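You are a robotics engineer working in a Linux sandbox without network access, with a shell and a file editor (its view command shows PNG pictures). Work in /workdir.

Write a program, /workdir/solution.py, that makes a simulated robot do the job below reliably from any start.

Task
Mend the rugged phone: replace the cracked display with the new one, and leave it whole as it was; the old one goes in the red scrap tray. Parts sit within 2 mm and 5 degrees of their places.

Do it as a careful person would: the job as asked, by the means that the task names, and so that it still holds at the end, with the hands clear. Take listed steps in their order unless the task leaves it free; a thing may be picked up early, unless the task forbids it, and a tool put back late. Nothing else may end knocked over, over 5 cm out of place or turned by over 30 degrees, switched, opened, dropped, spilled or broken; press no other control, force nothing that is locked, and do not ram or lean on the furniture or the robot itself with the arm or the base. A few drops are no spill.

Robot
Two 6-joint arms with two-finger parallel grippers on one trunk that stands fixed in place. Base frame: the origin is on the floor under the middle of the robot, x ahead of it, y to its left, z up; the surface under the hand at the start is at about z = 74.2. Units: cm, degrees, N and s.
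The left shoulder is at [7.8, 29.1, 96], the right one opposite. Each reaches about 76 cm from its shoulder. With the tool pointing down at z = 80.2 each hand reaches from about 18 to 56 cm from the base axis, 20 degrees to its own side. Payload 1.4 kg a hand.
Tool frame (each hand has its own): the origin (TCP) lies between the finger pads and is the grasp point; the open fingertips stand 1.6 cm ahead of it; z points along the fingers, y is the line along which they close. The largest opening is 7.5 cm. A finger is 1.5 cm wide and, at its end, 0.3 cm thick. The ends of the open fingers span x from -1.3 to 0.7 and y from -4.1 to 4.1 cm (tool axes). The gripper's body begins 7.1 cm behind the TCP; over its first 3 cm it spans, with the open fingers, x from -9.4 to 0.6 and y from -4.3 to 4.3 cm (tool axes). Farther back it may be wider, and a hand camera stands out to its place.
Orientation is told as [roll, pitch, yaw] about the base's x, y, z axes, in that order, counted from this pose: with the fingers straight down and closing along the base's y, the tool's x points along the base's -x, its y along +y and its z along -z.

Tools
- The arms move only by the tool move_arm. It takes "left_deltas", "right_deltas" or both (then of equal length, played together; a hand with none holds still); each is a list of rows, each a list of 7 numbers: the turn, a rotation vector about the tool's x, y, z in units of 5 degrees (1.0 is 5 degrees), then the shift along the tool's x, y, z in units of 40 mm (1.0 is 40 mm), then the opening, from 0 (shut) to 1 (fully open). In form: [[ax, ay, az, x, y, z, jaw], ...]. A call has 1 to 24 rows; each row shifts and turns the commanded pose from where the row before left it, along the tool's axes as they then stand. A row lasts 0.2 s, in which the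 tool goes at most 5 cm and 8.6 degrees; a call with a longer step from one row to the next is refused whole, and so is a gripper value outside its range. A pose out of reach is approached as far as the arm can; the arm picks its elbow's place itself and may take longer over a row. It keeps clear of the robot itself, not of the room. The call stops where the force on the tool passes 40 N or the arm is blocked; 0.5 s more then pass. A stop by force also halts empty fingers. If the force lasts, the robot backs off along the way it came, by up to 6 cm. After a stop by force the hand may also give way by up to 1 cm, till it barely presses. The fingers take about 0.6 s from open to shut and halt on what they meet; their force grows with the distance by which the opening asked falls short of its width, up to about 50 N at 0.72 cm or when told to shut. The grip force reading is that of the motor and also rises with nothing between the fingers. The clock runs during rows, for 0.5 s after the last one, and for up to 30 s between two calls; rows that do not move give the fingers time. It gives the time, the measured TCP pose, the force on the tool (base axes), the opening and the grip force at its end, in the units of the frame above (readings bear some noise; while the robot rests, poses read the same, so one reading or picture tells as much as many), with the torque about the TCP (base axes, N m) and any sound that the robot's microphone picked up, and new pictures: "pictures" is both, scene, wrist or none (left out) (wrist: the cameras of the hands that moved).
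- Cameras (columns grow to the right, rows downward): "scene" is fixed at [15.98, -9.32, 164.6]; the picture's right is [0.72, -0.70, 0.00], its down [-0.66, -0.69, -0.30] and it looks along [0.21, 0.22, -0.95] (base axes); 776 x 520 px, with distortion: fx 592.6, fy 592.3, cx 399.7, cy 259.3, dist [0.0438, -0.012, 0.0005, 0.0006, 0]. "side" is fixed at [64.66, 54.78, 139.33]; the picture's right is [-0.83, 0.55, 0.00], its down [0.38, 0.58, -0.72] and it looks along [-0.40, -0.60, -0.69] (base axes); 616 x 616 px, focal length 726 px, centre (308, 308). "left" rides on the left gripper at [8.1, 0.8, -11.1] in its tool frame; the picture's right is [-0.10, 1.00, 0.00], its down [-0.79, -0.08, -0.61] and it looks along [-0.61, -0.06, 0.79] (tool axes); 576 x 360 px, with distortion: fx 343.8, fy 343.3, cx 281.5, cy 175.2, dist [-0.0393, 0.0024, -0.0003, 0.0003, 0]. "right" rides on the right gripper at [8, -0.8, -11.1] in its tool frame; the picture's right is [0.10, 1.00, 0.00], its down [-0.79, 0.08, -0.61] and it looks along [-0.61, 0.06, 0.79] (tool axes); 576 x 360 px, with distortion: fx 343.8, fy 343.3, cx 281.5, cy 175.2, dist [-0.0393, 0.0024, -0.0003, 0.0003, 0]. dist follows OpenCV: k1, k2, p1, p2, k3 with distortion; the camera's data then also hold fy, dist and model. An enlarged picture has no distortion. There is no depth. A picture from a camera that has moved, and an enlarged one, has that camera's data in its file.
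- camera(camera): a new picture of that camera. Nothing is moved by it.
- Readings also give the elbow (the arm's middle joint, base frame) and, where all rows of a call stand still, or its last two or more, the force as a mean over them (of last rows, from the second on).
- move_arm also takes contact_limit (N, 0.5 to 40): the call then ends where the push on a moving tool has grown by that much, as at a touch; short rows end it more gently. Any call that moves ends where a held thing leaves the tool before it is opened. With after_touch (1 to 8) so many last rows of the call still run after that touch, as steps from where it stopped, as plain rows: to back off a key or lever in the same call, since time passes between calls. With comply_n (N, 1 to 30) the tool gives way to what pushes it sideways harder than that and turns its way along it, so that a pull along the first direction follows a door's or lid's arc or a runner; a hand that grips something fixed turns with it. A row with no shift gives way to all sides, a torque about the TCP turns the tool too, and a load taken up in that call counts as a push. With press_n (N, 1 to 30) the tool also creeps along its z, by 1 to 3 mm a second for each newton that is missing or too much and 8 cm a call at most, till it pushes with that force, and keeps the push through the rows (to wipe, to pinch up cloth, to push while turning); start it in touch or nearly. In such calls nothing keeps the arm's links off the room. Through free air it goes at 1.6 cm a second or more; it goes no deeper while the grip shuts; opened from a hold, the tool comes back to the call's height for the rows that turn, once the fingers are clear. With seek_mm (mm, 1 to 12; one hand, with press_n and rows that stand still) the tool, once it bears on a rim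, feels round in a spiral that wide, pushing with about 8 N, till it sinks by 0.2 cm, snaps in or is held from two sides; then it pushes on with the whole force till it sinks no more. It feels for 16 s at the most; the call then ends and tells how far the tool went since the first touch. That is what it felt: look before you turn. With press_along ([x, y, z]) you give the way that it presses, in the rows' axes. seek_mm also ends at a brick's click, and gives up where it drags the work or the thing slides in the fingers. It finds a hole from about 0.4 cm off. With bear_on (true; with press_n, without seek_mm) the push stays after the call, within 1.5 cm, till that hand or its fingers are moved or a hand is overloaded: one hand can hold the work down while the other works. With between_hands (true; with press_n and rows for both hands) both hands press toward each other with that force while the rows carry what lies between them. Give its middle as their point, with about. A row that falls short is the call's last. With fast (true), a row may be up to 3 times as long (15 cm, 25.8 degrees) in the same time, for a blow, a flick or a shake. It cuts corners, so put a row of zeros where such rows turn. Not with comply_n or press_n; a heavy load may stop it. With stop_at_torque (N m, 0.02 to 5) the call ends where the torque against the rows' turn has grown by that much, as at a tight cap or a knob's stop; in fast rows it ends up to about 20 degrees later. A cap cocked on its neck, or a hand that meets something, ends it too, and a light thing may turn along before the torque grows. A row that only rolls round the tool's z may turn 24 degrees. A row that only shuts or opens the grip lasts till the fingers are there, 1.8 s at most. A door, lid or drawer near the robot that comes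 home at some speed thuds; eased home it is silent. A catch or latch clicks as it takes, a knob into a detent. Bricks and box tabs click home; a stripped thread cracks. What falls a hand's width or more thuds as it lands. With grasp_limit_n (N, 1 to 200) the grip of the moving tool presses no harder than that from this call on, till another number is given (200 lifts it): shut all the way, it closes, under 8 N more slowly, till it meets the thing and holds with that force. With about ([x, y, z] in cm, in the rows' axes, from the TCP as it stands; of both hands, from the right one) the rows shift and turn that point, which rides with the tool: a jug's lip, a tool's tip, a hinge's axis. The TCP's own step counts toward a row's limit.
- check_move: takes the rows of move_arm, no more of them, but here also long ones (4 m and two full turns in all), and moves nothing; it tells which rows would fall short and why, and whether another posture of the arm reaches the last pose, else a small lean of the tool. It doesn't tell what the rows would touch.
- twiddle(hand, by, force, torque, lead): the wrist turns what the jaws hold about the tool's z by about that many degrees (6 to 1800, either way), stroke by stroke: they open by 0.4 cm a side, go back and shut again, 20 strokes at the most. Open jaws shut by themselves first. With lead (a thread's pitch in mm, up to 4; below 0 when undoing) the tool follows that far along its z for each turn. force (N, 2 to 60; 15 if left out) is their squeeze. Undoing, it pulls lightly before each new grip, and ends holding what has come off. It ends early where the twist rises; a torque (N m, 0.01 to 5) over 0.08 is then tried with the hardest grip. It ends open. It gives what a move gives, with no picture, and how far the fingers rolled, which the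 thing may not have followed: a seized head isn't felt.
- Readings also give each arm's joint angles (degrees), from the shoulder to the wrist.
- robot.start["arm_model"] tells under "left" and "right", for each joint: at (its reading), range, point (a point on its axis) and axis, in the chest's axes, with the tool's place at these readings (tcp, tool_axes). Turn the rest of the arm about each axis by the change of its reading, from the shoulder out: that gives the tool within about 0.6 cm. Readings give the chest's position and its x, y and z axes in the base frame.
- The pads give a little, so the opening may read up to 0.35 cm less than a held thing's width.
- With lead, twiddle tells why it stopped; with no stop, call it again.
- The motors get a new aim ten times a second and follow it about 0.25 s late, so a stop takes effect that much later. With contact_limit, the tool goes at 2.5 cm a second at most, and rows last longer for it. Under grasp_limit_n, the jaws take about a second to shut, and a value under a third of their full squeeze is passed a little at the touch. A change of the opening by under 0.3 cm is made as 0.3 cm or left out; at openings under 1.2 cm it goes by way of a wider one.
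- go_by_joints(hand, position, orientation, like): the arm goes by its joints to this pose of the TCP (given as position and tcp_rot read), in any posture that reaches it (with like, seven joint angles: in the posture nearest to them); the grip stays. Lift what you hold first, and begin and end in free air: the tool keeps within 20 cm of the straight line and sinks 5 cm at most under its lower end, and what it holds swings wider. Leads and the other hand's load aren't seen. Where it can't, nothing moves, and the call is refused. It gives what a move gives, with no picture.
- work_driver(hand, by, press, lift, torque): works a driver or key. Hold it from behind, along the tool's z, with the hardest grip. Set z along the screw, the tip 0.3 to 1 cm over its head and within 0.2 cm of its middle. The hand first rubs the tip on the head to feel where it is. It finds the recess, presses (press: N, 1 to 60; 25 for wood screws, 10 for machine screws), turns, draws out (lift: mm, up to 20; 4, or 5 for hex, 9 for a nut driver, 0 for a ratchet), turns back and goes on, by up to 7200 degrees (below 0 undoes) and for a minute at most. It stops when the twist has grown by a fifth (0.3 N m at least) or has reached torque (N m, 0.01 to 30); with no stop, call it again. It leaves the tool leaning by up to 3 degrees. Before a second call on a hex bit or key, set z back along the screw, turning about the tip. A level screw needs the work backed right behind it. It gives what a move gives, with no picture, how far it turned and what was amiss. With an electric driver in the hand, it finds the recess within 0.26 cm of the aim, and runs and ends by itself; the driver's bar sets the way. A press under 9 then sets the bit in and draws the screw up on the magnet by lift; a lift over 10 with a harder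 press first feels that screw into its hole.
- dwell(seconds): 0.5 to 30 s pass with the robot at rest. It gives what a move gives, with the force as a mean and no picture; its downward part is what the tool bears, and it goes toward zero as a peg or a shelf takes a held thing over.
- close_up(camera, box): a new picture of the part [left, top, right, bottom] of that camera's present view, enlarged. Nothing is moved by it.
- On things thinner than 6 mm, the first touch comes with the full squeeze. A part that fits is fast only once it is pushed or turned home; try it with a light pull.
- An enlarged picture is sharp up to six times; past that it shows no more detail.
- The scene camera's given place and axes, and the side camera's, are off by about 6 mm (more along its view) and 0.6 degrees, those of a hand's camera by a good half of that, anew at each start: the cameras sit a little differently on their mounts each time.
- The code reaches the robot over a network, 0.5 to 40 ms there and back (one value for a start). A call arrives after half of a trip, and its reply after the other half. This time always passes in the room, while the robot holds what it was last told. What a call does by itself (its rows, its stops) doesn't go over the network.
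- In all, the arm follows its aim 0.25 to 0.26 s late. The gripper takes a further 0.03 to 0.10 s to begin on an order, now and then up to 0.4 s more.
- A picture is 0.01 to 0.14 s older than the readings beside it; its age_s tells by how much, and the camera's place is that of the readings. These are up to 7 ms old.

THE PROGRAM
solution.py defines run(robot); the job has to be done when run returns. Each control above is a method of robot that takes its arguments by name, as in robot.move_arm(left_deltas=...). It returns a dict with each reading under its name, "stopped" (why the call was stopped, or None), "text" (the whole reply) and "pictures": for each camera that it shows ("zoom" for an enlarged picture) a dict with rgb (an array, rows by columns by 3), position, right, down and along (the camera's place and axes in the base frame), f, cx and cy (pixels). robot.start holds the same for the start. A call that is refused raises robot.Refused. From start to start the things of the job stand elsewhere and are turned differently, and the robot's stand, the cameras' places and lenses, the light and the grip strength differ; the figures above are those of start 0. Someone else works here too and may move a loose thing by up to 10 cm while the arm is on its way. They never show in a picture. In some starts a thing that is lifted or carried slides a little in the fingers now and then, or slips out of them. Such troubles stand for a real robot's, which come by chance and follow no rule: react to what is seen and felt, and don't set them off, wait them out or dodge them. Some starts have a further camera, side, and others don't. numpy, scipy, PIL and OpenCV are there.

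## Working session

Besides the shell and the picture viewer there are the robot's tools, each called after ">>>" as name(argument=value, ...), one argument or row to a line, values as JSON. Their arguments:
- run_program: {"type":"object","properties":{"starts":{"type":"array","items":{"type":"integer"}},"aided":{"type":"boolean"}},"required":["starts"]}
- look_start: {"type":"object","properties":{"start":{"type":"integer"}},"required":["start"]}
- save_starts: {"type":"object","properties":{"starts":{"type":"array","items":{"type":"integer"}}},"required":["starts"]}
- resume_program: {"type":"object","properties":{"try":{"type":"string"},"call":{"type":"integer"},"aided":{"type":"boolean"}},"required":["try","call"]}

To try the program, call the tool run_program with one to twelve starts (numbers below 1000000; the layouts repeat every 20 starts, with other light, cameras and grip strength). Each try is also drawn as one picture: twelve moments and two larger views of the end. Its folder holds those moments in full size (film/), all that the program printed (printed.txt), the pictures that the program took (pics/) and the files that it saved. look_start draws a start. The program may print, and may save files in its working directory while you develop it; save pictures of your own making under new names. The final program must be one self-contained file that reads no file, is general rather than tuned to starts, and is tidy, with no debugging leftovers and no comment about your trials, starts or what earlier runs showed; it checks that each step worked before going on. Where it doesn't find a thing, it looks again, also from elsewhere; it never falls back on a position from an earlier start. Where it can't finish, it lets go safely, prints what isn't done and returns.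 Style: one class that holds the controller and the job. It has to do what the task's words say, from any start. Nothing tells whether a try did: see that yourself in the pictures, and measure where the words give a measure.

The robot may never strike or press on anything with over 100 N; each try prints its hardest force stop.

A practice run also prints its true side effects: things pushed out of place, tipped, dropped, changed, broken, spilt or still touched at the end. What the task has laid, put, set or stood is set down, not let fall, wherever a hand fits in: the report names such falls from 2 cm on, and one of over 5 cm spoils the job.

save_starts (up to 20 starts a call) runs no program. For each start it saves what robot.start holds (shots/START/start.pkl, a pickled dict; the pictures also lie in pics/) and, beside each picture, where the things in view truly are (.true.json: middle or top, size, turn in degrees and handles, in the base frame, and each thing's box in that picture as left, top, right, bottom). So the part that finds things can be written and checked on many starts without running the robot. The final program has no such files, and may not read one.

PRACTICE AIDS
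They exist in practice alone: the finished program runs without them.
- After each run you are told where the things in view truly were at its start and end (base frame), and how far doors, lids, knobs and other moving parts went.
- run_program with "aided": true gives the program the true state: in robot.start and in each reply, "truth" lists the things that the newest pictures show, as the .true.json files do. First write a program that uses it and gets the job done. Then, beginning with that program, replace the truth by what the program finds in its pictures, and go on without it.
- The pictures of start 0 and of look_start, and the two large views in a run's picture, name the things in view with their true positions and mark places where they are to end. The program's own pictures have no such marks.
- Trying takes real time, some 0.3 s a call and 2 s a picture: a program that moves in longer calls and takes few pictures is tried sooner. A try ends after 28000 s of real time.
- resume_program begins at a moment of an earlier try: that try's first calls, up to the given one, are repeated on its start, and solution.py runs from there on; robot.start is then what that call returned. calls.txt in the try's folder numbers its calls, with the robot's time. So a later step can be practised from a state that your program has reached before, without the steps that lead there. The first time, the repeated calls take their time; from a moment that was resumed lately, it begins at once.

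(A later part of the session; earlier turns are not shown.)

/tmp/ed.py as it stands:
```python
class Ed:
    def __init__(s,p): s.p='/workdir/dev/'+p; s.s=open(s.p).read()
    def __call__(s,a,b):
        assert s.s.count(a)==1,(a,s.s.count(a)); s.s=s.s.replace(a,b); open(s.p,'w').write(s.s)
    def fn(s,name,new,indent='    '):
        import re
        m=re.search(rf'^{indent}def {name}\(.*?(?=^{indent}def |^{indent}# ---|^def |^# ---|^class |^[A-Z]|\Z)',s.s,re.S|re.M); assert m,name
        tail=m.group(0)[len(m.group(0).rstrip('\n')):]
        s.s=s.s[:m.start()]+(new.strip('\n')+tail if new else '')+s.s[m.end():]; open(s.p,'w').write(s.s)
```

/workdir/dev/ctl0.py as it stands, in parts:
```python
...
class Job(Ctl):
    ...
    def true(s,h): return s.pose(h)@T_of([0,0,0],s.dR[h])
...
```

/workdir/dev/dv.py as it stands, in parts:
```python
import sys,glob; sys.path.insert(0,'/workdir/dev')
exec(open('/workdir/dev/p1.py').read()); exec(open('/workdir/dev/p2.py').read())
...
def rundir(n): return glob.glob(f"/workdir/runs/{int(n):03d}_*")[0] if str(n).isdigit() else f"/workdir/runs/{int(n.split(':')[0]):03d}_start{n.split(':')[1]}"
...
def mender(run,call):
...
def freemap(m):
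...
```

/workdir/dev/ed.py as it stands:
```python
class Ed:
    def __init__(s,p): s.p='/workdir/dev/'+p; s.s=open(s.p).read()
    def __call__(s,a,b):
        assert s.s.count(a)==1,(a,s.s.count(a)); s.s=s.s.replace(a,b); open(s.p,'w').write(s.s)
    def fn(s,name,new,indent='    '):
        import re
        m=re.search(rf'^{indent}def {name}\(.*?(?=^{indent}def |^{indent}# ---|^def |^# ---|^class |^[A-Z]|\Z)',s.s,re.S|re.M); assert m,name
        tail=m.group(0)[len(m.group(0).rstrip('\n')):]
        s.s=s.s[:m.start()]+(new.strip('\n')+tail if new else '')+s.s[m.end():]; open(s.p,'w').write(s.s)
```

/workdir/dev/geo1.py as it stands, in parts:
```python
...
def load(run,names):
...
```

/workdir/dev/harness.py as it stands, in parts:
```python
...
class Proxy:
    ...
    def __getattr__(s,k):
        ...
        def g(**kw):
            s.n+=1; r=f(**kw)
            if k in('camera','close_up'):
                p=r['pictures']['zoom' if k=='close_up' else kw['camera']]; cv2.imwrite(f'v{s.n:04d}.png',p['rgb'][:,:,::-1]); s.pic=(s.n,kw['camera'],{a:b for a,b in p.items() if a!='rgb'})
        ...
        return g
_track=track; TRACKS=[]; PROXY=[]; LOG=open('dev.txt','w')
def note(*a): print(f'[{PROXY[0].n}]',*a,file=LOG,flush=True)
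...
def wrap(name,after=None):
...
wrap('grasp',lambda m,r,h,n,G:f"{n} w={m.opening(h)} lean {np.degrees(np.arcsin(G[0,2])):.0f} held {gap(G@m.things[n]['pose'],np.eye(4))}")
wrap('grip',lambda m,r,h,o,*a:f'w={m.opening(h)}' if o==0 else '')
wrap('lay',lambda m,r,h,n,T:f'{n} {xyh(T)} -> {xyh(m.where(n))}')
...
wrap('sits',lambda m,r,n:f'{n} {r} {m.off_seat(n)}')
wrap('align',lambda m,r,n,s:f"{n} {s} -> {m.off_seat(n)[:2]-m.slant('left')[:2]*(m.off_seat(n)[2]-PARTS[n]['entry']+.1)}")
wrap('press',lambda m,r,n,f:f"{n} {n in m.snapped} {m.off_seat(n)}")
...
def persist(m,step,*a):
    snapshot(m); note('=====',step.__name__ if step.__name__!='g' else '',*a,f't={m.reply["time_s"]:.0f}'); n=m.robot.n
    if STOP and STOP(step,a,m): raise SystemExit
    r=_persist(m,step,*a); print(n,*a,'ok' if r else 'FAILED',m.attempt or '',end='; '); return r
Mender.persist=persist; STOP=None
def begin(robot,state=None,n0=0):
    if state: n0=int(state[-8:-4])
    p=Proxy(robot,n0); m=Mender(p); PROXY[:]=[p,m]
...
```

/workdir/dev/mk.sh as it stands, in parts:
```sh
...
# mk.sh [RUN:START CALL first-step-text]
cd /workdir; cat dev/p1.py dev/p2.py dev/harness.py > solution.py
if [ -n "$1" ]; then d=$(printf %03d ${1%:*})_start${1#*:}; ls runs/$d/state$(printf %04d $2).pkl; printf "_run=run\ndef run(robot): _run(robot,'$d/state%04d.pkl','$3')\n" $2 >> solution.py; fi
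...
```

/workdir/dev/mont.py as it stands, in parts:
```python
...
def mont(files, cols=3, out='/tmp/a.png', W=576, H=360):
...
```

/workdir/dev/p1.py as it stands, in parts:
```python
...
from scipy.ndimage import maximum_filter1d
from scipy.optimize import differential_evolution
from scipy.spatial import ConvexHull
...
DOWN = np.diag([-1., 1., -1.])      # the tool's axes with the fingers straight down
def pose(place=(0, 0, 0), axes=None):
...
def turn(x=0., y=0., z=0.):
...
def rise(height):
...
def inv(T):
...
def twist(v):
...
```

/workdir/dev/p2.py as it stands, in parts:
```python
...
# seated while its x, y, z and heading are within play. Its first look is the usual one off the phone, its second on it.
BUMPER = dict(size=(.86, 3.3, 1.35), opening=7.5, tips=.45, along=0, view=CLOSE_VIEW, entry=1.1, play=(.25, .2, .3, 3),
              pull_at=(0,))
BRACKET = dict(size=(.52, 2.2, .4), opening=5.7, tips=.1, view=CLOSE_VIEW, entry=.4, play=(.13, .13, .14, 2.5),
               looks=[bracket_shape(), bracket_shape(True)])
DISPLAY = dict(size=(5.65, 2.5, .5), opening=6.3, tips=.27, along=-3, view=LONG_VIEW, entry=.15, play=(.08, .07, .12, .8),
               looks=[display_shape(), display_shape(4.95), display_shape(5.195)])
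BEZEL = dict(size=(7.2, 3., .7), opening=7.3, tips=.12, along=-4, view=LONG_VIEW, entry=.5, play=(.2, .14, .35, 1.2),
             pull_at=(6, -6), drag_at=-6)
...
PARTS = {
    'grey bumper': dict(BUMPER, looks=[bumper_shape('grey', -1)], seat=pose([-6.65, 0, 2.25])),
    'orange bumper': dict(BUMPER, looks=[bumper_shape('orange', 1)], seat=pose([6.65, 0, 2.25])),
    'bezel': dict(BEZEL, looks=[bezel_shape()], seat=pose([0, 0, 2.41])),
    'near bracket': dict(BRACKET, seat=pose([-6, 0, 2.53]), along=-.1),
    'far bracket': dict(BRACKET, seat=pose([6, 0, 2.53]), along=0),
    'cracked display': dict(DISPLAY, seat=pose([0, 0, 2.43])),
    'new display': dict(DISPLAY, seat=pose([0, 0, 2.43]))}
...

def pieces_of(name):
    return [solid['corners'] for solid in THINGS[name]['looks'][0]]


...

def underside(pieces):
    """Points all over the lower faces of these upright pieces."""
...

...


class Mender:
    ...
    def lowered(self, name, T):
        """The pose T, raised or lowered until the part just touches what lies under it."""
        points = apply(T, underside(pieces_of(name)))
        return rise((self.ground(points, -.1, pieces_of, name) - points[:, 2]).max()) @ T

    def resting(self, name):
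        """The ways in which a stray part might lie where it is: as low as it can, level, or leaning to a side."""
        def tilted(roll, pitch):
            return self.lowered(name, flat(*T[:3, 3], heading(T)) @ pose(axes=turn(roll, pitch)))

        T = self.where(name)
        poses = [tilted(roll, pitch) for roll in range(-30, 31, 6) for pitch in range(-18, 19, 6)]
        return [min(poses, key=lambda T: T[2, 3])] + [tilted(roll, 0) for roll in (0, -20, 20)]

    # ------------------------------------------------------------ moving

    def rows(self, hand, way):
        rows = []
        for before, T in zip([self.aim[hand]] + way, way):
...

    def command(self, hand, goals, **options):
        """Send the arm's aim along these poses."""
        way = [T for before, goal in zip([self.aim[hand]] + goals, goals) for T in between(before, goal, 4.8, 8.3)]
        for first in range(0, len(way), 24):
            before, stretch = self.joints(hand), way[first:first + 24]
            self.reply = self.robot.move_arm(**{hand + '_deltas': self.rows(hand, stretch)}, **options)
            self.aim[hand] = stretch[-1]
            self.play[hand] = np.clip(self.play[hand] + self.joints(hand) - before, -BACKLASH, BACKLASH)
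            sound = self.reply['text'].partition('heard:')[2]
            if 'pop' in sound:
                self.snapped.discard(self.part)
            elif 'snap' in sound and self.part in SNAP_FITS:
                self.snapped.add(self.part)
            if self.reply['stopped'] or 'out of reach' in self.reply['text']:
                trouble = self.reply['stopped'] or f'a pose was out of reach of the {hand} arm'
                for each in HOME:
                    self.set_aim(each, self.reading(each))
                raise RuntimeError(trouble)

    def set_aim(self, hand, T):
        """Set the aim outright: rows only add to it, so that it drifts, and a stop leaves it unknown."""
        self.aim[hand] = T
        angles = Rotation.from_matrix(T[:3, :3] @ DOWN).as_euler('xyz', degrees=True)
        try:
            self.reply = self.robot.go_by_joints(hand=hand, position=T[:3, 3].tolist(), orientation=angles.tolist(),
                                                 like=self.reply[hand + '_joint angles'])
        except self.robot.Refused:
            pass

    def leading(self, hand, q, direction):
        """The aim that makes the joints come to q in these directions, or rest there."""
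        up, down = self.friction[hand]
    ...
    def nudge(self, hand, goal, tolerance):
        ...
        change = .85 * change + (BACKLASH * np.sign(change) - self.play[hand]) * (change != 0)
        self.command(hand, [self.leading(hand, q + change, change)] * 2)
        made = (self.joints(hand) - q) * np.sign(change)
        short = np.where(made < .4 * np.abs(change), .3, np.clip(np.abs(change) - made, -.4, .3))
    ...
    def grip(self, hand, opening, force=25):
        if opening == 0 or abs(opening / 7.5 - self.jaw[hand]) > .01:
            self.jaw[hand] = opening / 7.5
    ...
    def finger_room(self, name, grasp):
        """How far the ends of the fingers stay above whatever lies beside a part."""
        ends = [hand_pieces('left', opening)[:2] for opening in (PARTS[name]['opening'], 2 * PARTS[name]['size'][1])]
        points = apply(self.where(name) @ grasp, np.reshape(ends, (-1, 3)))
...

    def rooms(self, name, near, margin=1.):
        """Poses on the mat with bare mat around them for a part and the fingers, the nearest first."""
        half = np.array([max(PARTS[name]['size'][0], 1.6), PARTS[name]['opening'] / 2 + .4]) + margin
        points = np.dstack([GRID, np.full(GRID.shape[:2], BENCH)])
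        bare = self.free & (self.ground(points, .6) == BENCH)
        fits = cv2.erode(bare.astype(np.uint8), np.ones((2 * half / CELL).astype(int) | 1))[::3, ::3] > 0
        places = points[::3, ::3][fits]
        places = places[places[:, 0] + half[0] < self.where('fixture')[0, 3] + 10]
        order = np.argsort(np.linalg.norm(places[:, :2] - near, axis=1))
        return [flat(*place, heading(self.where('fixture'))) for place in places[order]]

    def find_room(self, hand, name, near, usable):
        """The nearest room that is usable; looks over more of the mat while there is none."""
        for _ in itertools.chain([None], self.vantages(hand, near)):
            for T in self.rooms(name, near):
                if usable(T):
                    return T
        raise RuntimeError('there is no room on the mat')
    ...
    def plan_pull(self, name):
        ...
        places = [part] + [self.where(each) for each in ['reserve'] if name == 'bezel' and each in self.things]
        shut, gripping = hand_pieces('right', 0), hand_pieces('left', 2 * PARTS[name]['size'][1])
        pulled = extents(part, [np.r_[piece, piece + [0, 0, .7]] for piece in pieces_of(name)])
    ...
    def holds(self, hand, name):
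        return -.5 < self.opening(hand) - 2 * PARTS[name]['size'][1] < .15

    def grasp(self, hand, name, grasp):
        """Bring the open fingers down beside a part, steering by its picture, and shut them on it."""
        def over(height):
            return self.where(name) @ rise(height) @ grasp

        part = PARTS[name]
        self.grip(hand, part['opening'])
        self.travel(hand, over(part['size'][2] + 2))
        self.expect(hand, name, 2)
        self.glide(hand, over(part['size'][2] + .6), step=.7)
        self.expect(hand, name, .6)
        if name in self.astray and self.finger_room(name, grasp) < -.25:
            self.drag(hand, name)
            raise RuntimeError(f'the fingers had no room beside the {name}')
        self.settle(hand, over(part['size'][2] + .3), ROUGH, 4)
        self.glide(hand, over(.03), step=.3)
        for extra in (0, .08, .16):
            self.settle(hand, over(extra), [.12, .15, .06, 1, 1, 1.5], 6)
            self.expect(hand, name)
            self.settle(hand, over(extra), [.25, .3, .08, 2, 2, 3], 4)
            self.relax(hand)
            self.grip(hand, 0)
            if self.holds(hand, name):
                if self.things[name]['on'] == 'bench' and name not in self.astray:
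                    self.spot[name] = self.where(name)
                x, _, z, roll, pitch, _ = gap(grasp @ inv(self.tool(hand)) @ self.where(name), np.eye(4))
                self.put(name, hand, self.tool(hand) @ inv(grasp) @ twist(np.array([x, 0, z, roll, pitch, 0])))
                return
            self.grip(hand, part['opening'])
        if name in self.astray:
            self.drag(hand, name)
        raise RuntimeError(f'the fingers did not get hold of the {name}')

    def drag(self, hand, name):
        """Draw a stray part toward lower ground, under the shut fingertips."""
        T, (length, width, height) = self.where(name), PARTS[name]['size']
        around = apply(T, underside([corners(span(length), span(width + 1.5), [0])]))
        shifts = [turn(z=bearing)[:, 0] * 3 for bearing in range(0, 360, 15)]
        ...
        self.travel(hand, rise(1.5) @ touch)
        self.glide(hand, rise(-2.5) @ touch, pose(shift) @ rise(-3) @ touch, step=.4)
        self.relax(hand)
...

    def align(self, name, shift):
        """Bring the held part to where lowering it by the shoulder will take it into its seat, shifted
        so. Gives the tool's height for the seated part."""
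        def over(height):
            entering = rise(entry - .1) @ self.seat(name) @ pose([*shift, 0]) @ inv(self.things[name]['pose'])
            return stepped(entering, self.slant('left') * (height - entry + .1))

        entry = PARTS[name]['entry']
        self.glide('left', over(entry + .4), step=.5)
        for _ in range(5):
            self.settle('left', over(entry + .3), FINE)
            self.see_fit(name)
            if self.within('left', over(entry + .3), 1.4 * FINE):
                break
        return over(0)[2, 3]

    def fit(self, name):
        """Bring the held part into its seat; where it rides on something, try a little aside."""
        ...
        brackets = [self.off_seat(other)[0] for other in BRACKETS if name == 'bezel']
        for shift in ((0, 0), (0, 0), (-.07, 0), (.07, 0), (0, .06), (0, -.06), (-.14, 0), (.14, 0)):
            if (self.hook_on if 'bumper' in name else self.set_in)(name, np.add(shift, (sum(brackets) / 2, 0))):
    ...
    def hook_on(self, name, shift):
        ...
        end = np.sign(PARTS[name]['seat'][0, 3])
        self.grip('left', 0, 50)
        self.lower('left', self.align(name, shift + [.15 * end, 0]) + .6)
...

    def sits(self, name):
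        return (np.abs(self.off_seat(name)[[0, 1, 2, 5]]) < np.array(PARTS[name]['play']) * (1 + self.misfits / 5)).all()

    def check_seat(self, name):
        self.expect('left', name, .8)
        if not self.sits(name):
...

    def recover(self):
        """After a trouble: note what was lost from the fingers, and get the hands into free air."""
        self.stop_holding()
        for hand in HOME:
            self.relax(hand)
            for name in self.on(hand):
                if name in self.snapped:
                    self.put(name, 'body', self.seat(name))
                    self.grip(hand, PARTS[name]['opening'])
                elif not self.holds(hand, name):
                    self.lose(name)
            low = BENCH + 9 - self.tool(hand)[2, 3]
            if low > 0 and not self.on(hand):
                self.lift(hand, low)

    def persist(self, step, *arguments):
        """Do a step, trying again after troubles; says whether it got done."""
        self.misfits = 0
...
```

```bash
cd /workdir/dev; cp p1.py p1_049.py; cp p2.py p2_049.py; PYTHONPATH=. python3 - <<'E'
from ed import Ed
e=Ed('p1.py')
e('from scipy.optimize import differential_evolution','from scipy.optimize import differential_evolution, linprog')
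e=Ed('p2.py')
e.fn('underside','''
def underside(pieces, step=.6):
    """Points all over the lower faces of these upright pieces."""
    def spaced(values):
        return np.linspace(values.min(), values.max(), int(np.ptp(values) / step) + 2)

    return np.concatenate([corners(spaced(piece[:, 0]), spaced(piece[:, 1]), [piece[:, 2].min()]) for piece in pieces])
''',indent='')
e.fn('resting','''
    def resting(self, name):
        """The ways in which a stray part might lie where it is: as low as it can, level, or leaning to a side."""
        T = level = flat(*self.where(name)[:3, 3], heading(self.where(name)))
        points = underside(pieces_of(name), .25)
        for _ in range(4):
            at = apply(T, points)
            plan = np.c_[apply(inv(level), at)[:, :2], np.ones(len(at))]
            least = self.ground(at, -.1, pieces_of, name) - points[:, 2]
            pitch, roll, _ = np.degrees(np.arctan(linprog([0, 0, 1], -plan, -least, bounds=[span(1), span(1), span(1e3)]).x))
            T = level @ pose(axes=turn(roll, -pitch))
        return [self.lowered(name, T) for T in [T] + [level @ pose(axes=turn(roll)) for roll in (0, -28, 28)]]
''')
e('points = apply(T, underside(pieces_of(name)))','points = apply(T, underside(pieces_of(name), .25))')
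e.fn('command','''
    def command(self, hand, goals, **options):
        """Send the arm's aim along these poses."""
        way = [T for before, goal in zip([self.aim[hand]] + goals, goals) for T in between(before, goal, 4.8, 8.3)]
        for first in range(0, len(way), 24):
            stretch = way[first:first + 24]
            self.heed(hand, stretch[-1], self.robot.move_arm(**{hand + '_deltas': self.rows(hand, stretch)}, **options))
            self.check_move(hand)

    def heed(self, hand, aim, reply):
        """Take in what a move gave."""
        before = self.joints(hand)
        self.aim[hand], self.reply = aim, reply
        self.play[hand] = np.clip(self.play[hand] + self.joints(hand) - before, -BACKLASH, BACKLASH)
        sound = reply['text'].partition('heard:')[2]
        if 'pop' in sound:
            self.snapped.discard(self.part)
        elif 'snap' in sound and self.part in SNAP_FITS:
            self.snapped.add(self.part)

    def check_move(self, hand):
        if self.reply['stopped'] or 'out of reach' in self.reply['text']:
            trouble = self.reply['stopped'] or f'a pose was out of reach of the {hand} arm'
            for each in HOME:
                self.aim[each] = self.reading(each)
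                self.set_aim(each, self.aim[each])
            raise RuntimeError(trouble)
        for name in self.on(hand):
            if self.opening(hand) < width_of(name) - .5:
                raise RuntimeError(f'the {name} slipped out of the fingers')
''')
e.fn('set_aim','''
    def set_aim(self, hand, T):
        """Set the aim outright: rows only add to it, so that it drifts, and a stop leaves it unknown."""
        angles = Rotation.from_matrix(T[:3, :3] @ DOWN).as_euler('xyz', degrees=True)
        try:
            self.heed(hand, T, self.robot.go_by_joints(hand=hand, position=T[:3, 3].tolist(), orientation=angles.tolist(),
                                                       like=self.reply[hand + '_joint angles']))
        except self.robot.Refused:
            self.command(hand, [T] * 2)
''')
e('''        self.command(hand, [self.leading(hand, q + change, change)] * 2)
''','''        self.set_aim(hand, self.leading(hand, q + change, change))
        self.check_move(hand)
''')
e('''def pieces_of(name):''','''def width_of(name):
    return 2 * PARTS[name]['size'][1]


def pieces_of(name):''')
e("if opening == 0 or abs(","if force > 25 or abs(")
e("for opening in (PARTS[name]['opening'], 2 * PARTS[name]['size'][1])]","for opening in (width_of(name) + .6, width_of(name))]")
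e("hand_pieces('left', 2 * PARTS[name]['size'][1])","hand_pieces('left', width_of(name))")
e("return -.5 < self.opening(hand) - 2 * PARTS[name]['size'][1] < .15","return -.5 < self.opening(hand) - width_of(name) < .15")
e("self.grip('left', 0, 50)","self.grip('left', width_of(name) - 1.1, 50)")
e.fn('grasp','''
    def grasp(self, hand, name, grasp):
        """Bring the open fingers down beside a part, steering by its picture, and shut them on it.
        They go higher where they meet something wider, and lower where they meet nothing."""
        def over(height):
            return self.where(name) @ rise(height) @ grasp

        part, stray = PARTS[name], name in self.astray
        opening = width_of(name) + .6 if stray else part['opening']
        self.grip(hand, opening)
        self.travel(hand, over(part['size'][2] + 2))
        self.expect(hand, name, 2)
        self.glide(hand, over(part['size'][2] + .6), step=.7)
        self.expect(hand, name, .6)
        room = self.finger_room(name, grasp) if stray else 0
        height = -np.clip(room, part['tips'] - part['size'][2] + .2, part['tips'] - .05) * stray
        if room + height > -.15:
            self.settle(hand, over(part['size'][2] + .3), ROUGH, 6)
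            self.glide(hand, over(height + .03), step=.3)
        for _ in range(4 * (room + height > -.15)):
            self.settle(hand, over(height), [.12, .12, .06, 1, 1, 1.5], 6)
            self.expect(hand, name)
            self.settle(hand, over(height), [.25, .2, .06, 2, 2, 3], 8)
            self.relax(hand)
            self.grip(hand, width_of(name) - 1.1)
            if self.holds(hand, name):
                if self.things[name]['on'] == 'bench' and not stray:
                    self.spot[name] = self.where(name)
                x, _, z, roll, pitch, _ = gap(grasp @ inv(self.tool(hand)) @ self.where(name), np.eye(4))
                self.put(name, hand, self.tool(hand) @ inv(grasp) @ twist(np.array([x, 0, z, roll, pitch, 0])))
                return
            height += .08 if self.opening(hand) > width_of(name) else -.15
            self.grip(hand, opening)
        if stray:
            self.drag(hand, name)
        raise RuntimeError(f'the fingers did not get hold of the {name}')
''')
e("self.glide(hand, rise(-2.5) @ touch, pose(shift) @ rise(-3) @ touch, step=.4)","self.glide(hand, rise(-2) @ touch, pose(1.5 * shift) @ rise(-2.8) @ touch, step=.4)")
e("view=CLOSE_VIEW, entry=1.1,","view=CLOSE_VIEW, entry=1.,")
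e("view=CLOSE_VIEW, entry=.4, play=(.13, .13, .14, 2.5)","view=CLOSE_VIEW, entry=.13, play=(.14, .13, .12, 2.5)")
e("entry=.15, play","entry=.05, play")
e("view=LONG_VIEW, entry=.5,","view=LONG_VIEW, entry=.4,")
e("'cracked display': dict(DISPLAY, seat=pose([0, 0, 2.43]))","'cracked display': dict(DISPLAY, seat=pose([0, 0, 2.43]), tips=.23)")
e.fn('align','''
    def align(self, name, shift):
        """Bring the held part to where lowering it by the shoulder will take it into its seat, shifted
        so. Gives the tool's height for the seated part."""
        def over(height):
            entering = rise(entry) @ self.seat(name) @ pose([*shift, 0]) @ inv(self.things[name]['pose'])
            return stepped(entering, self.slant('left') * (height - entry))

        entry = PARTS[name]['entry']
        self.glide('left', over(entry + .55), step=.5)
        for _ in range(5):
            self.settle('left', over(entry + .45), FINE)
            self.see_fit(name)
            if self.within('left', over(entry + .45), 1.4 * FINE):
                break
        return over(0)[2, 3]
''')
e.fn('sits','''
    def sits(self, name):
        x, y, z, _, _, yaw = self.off_seat(name)
        return ([abs(x), abs(y), z, abs(yaw)] < np.multiply(PARTS[name]['play'], 1 + self.misfits / 5)).all()
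''')
e("for shift in ((0, 0), (0, 0), (-.07, 0), (.07, 0), (0, .06), (0, -.06), (-.14, 0), (.14, 0)):","for shift in ((0, 0), (0, 0), (.07, 0), (-.07, 0), (0, -.06), (0, .06), (.14, 0), (-.14, 0)):")
e.fn('recover','''
    def recover(self):
        """After a trouble: note what was lost from the fingers, and get the hands into free air."""
        for hand in HOME:
            for name in self.on(hand):
                if name in self.snapped:
                    self.put(name, 'body', self.seat(name))
                    self.grip(hand, PARTS[name]['opening'])
                elif not self.holds(hand, name):
                    self.lose(name)
        self.stop_holding()
        for hand in HOME:
            self.relax(hand)
            low = BENCH + 9 - self.tool(hand)[2, 3]
            if low > 0 and not self.on(hand):
                self.lift(hand, low)
''')
e.fn('rooms','''
    def rooms(self, name, near, margin=1.):
        """Poses on the mat with bare mat around them for a part and the fingers. The nearest come first,
        unless they lie beside the phone or on the displays' ways, where a part that slips would fall on them."""
        half = np.array([max(PARTS[name]['size'][0], 1.6), PARTS[name]['opening'] / 2 + .4]) + margin
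        size, phone = (2 * half / CELL).astype(int) | 1, self.where('fixture')
        points = np.dstack([GRID, np.full(GRID.shape[:2], BENCH)])
        bare = self.free & (self.ground(points, .6) == BENCH)
        fits = cv2.erode(bare.astype(np.uint8), np.ones(size))[::3, ::3] > 0
        ways = np.zeros(bare.shape, np.float32)
        for end, share in itertools.product(('tray', 'rest'), np.linspace(0, 1, 12)):
            middle = phone[:2, 3] + share * (self.where(end)[:2, 3] - phone[:2, 3])
            ways[(np.abs(GRID - middle) < ([7, 6] if share else [9, 9.5])).all(-1)] = 1
        places, crowding = points[::3, ::3][fits], cv2.blur(ways, size[::-1].tolist())[::3, ::3][fits]
        order = np.argsort(np.linalg.norm(places[:, :2] - near, axis=1) + 30 * np.sqrt(np.abs(crowding)))
        return [flat(*place, heading(phone)) for place in places[order] if place[0] + half[0] < phone[0, 3] + 10]
''')
e=Ed('harness.py')
e("PARTS[n]['entry']+.1)","PARTS[n]['entry'])")
e("wrap('grip',lambda m,r,h,o,*a:f'w={m.opening(h)}' if o==0 else '')","wrap('grip',lambda m,r,h,o,*a:f'w={m.opening(h)}' if m.part and 0<o<width_of(m.part)-.9 and not m.holds(h,m.part) else '')")
e("            s.n+=1; r=f(**kw)\n","""            s.n+=1; cut=k=='move_arm' and inject(kw); r=f(**kw)
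            if cut: r=dict(r,stopped='INJECTED DROP')
            if k=='close_up' and 'truth' in r and PROXY[1].astray: tell_truth(r['truth'])
""")
e("_track=track;","""DROP=dict(on=False,seed=0,at=None,only=None)
def inject(kw):
    m=PROXY[1]
    for h in HOME:
        if h+'_deltas' in kw and DROP['at'] is not None and m.on(h) and m.on(h)[0] not in m.snapped and len(kw[h+'_deltas'])>3:
            n=m.on(h)[0]; rows=kw[h+'_deltas']; T=m.aim[h]; off=inv(m.reading(h))@m.where(n); d=lambda T:np.linalg.norm((T@off)[:2,3]-m.seat(n)[:2,3])
            d0=d(m.reading(h)); ds=[]
            for row in rows: T=T@twist(np.r_[np.array(row[3:6])*4,np.array(row[:3])*5]); ds.append(d(T))
            hit=[i for i,x in enumerate(ds) if (x-DROP['at'])*(d0-DROP['at'])<0 and abs(ds[-1]-d0)>3 or DROP['at']<0 and d0<1 and i==2 and m.where(n)[2,3]>m.seat(n)[2,3]+(.9 if n in SNAP_FITS else -1)]
            if hit:
                i=max(hit[0]-1,0); del rows[i+3:]
                for row in rows[i:]: row[6]=min(1,(width_of(n)+.6)/7.5)
                note('DROP',n,f"at {DROP['at']:.1f}"); DROP['at']=None; return True
def tell_truth(truth):
    m=PROXY[1]; key={'cracked display':'cracked','new display':'new display','bezel':'bezel'}
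    things=truth if isinstance(truth,list) else truth.get('things',[])
    for n in m.astray:
        for t in things:
            if key.get(n,n.split()[1] if 'bracket' in n else n) in t.get('name',''):
                s=f"{t.get('middle')} {t.get('turn',t.get('turned'))}"
                if DROP.get(n)!=s: DROP[n]=s; note('   TRUTH',n,s)
_track=track;""")
e("    if STOP and STOP(step,a,m): raise SystemExit\n","""    if STOP and STOP(step,a,m): raise SystemExit
    if DROP['on'] and a and a[0] in PARTS and (not DROP['only'] or any(k in a[0] for k in DROP['only'])):
        rng=np.random.default_rng([DROP['seed'],int(abs(m.where('tray')[0,3])*1000),list(PARTS).index(a[0]),len(m.on('body')),a[0] in m.on('body')]); DROP['at']=rng.uniform(-1,21 if 'crack' in a[0] else 10)
    else: DROP['at']=None
""")
E
python3 - <<'E'
import json; print(json.dumps(json.load(open('/workdir/shots/0/pics/000_scene.true.json')))[:700])
E
cat > /tmp/t.py <<'E'
import sys; sys.path.insert(0,'/workdir/dev')
from dv import *
import time
ims=[]
for run,call in (('49:60',23),('49:62',24),('49:71',23),('47:72',21),('42:33',21),('42:52',21),('41:27',None)):
    f=sorted(glob.glob(rundir(run)+'/state*.pkl')); call=int(f[4][-8:-4]) if run[:2]!='41' else int(f[4][-8:-4])
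    m=mender(run,call); m.things.pop('reserve',None); t=time.time(); s=''
    for name in ('bezel','grey bumper','orange bumper','near bracket','far bracket'):
        near,suits=m.parking(name); G=m.best_grasp('left',name,m.seat(name))[0]
        for T in m.rooms(name,near):
            if suits(T) and m.bend('left',T@G)>42: m.put(name,'bench',T); s+=f' {name[:4]}{T[:2,3].round()}'; break
        else: s+=f' {name} none'
    print(run,m.where('fixture')[:2,3].round(),s,round(time.time()-t,1)); ims.append(freemap(m))
mont(ims,3,W=750,H=420)
m=mender('49:62',252)
for y in (0,-1.5,-3,-4.6,-5.6,-7.5):
    m.put('cracked display','bench',m.where('body')@pose([0,y,1])); t=time.time(); T=m.resting('cracked display')[0]; m.things['cracked display']['pose']=T
    print(y,gap(inv(m.where('body'))@T,np.eye(4)),round(time.time()-t,2),round(m.finger_room('cracked display',grasp_pose('cracked display',0)),2))
E
rm -f /tmp/a.png; python3 /tmp/t.py
```

```text
{"time_s": 0.0, "things": [{"name": "rugged phone body", "centre": [38.0, 9.5, 76.3], "size": [5.7, 14.4, 1.5], "yaw": -90.0, "tilt": 0, "foot_top_z": [75.6, 77.1]}, {"name": "new display", "centre": [38.9, 24.8, 75.5], "size": [5.0, 11.3, 0.5], "yaw": -80.0, "tilt": 0, "foot_top_z": [75.3, 75.8], "box": [323, 177, 375, 213]}, {"name": "phone bezel", "centre": [38.0, 9.5, 77.0], "size": [6.0, 14.4, 0.7], "yaw": -90.0, "tilt": 0, "foot_top_z": [76.6, 77.3], "box": [376, 208, 455, 283]}, {"name": "orange bumper", "centre": [44.6, 9.5, 77.1], "size": [6.6, 1.7, 1.4], "yaw": -90.0, "tilt": 0, "foot_top_z": [76.4, 77.9], "box": [427, 199, 464, 236]}, {"name": "grey bumper", "centre": [31.4, 9.5, 
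49:60 [37.  8.]  beze[34. 34.] grey[27. 23.] oran[24. 14.] near[23. 22.] far [23. 29.] 0.8
49:62 [43. -1.]  beze[ 30. -11.] grey[32. 14.] oran[32. 23.] near[31.  6.] far [50. 13.] 6.4
49:71 [44. 10.]  beze[31. 24.] grey[31. 15.] oran[40. 33.] near[35. 33.] far [31. 33.] 0.8
47:72 [49. 13.]  beze[49. 37.] grey[54. 28.] oran[38. 37.] near[34. 36.] far [50. 29.] 0.9
42:33 [44. 19.]  beze[44. 44.] grey[50. 34.] oran[46. 35.] near[33. 43.] far [28. 17.] 0.8
42:52 [47. 14.]  beze[47. 38.] grey[52. 29.] oran[36. 38.] near[32. 37.] far [47. 29.] 0.8
41:27 [47.  5.]  beze[40. 31.] grey[35. 16.] oran[55. 30.] near[35.  8.] far [50. 31.] 0.8
0 [0.   0.   2.44 0.   0.   0.  ] 0.06 0.24
-1.5 [-0.   -1.5   2.44  0.    0.    0.  ] 0.05 0.23
-3 [-0.   -3.    2.26 45.    0.    0.  ] 0.05 0.23
-4.6 [ 0.   -4.6   1.46 25.4   0.    0.  ] 0.05 -0.41
-5.6 [ 0.   -5.6   0.8   1.62  0.    0.  ] 0.05 -1.33
-7.5 [ 0.   -7.5   0.76 -0.67  0.16  0.  ] 0.05 0.13
```

View /tmp/a.png

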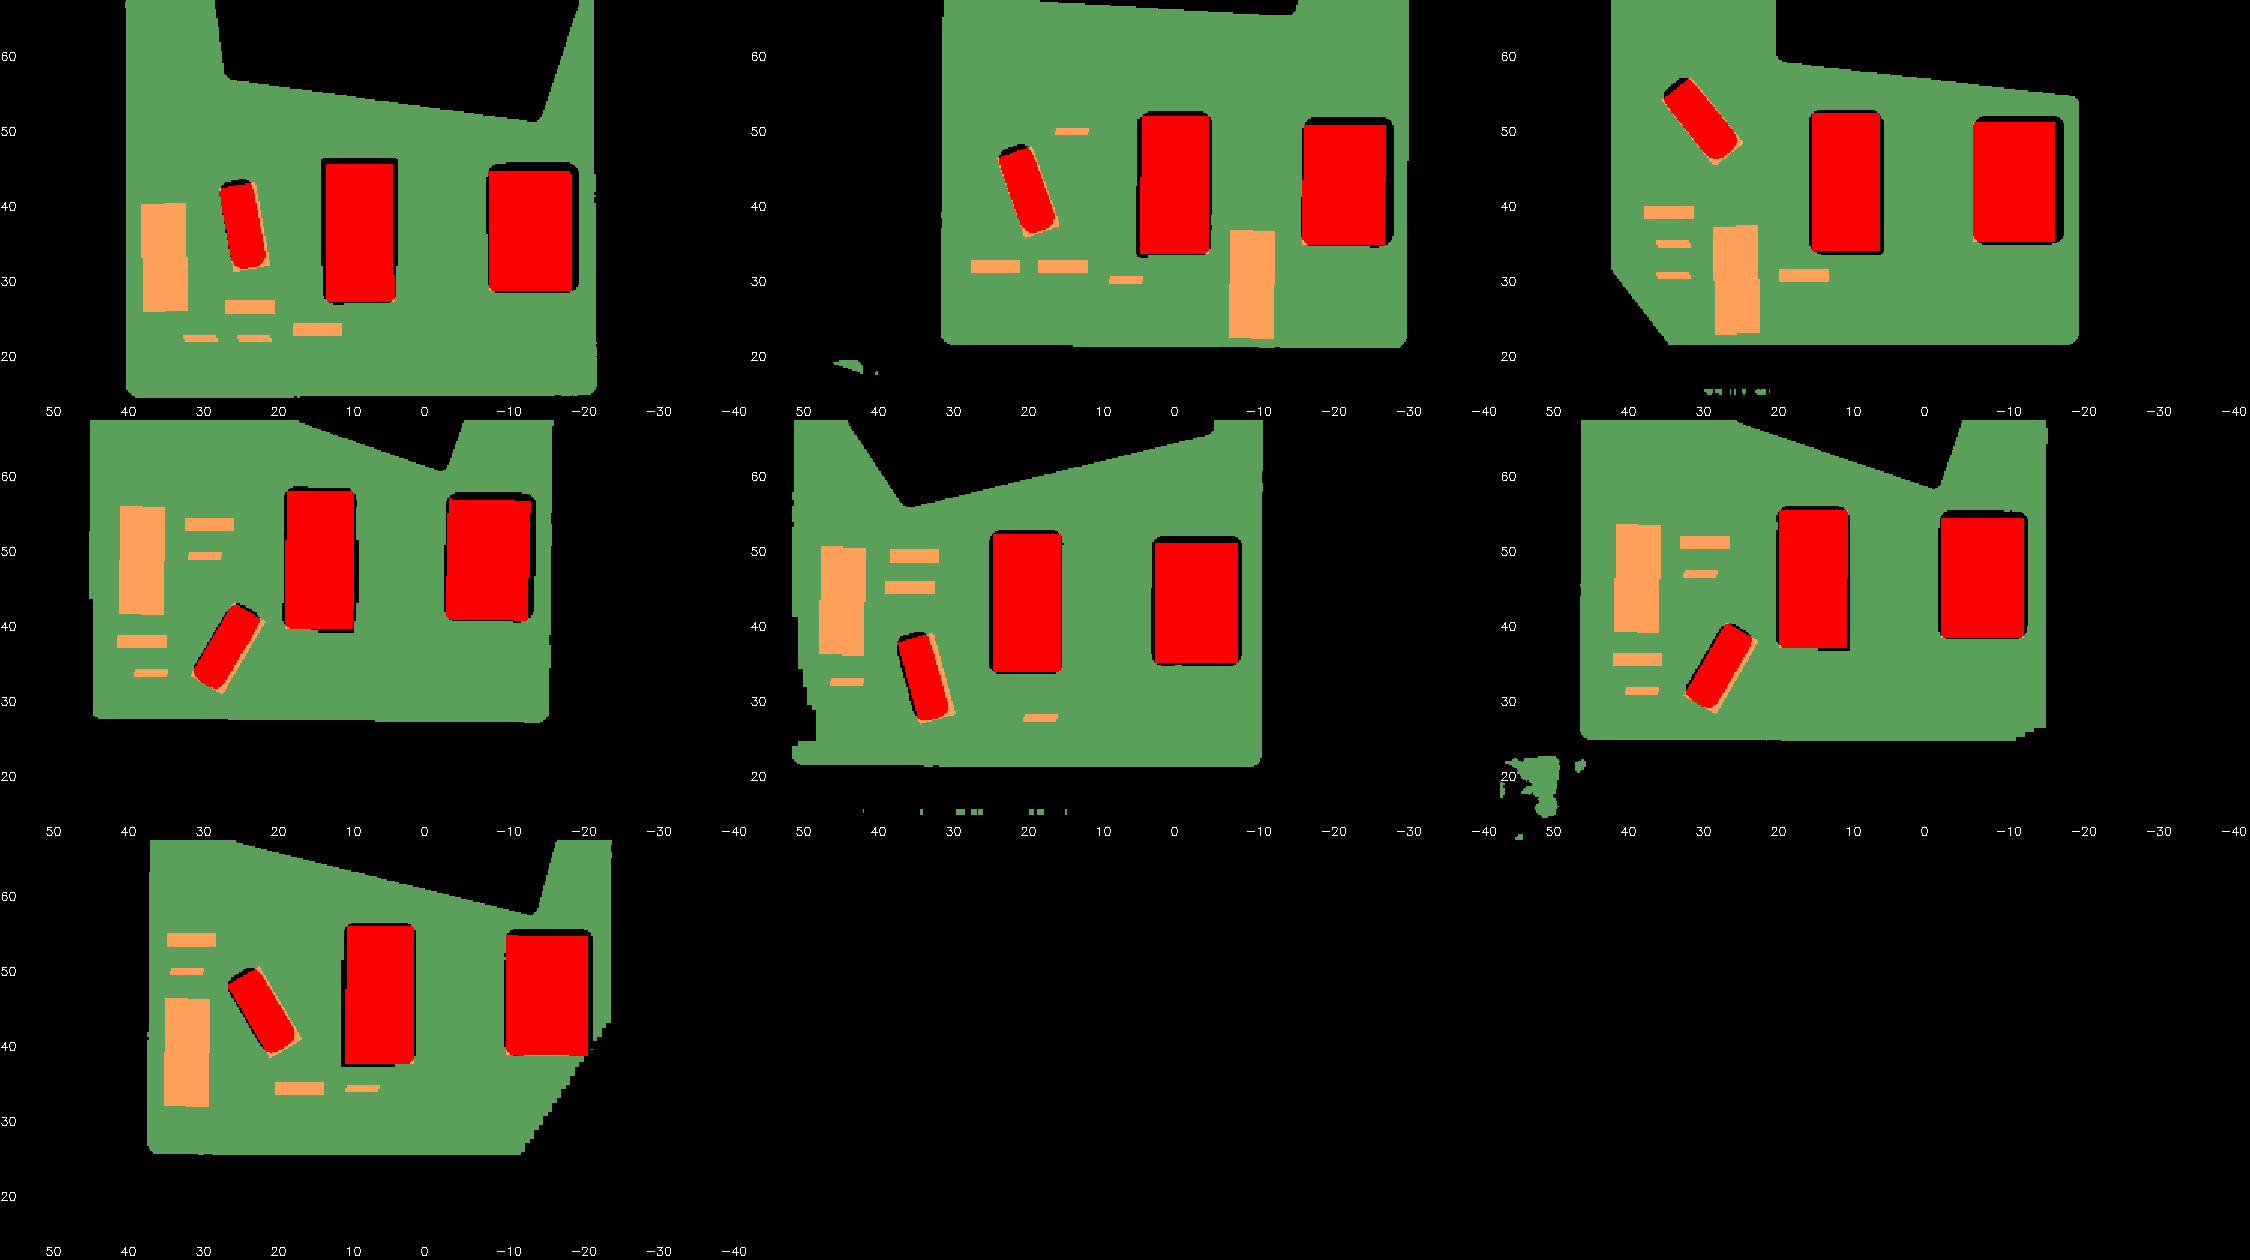

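```bash
cd /workdir; ls dev runs | head -120; wc -l dev/p1.py dev/p2.py dev/harness.py; cat dev/mk.sh
```

```text
dev:
ba.py
base.py
calt.py
ctl0.py
dv.py
e11.py
e12.py
e13.py
e14.py
e15.py
e16.py
e17.py
e18.py
e19.py
e20.py
e21.py
e22.py
e23.py
e24.py
e25.py
e26.py
e27.py
e28.py
e29.py
e30.py
e31.py
e32.py
ed.py
fing.py
fr.py
geo1.py
geo2.py
hand.py
harness.py
kfit.py
lag.py
lag2.py
mk.sh
mont.py
mv.py
p1.py
p1_041.py
p1_047.py
p1_049.py
p2.py
p2_041.py
p2_047.py
p2_049.py
p2_old.py
plot.py
r.py
res.py
resid.py
search.py
search2.py
t1.py
tab.py
tcal.py
top.py
vis0.py
x1.py
x2.py

runs:
002_start15
003_start15
004_start15
005_start15
006_start15
007_start15
008_start1
008_start15
008_start19
009_start15
010_start15
011_start15
012_start15
013_start15
014_start15
015_start15
016_start15
017_start15
018_start15
019_start15
020_start15
021_start15
022_start15
023_start15
024_start15
025_start15
026_start15
027_start15
028_start15
029_start15
030_start15
031_start15
032_start35
033_start15
034_start15
035_start15
036_start15
037_start15
038_start15
039_start15
040_start15
041_start22
041_start27
041_start31
041_start32
042_start33
042_start42
042_start51
042_start52
043_start51
044_start51
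045_start51
046_start51
047_start60
047_start62
  619 dev/p1.py
 1060 dev/p2.py
  105 dev/harness.py
 1784 total
#!/bin/bash
# mk.sh [RUN:START CALL first-step-text]
cd /workdir; cat dev/p1.py dev/p2.py dev/harness.py > solution.py
if [ -n "$1" ]; then d=$(printf %03d ${1%:*})_start${1#*:}; ls runs/$d/state$(printf %04d $2).pkl; printf "_run=run\ndef run(robot): _run(robot,'$d/state%04d.pkl','$3')\n" $2 >> solution.py; fi
python3 -m py_compile solution.py; date
```

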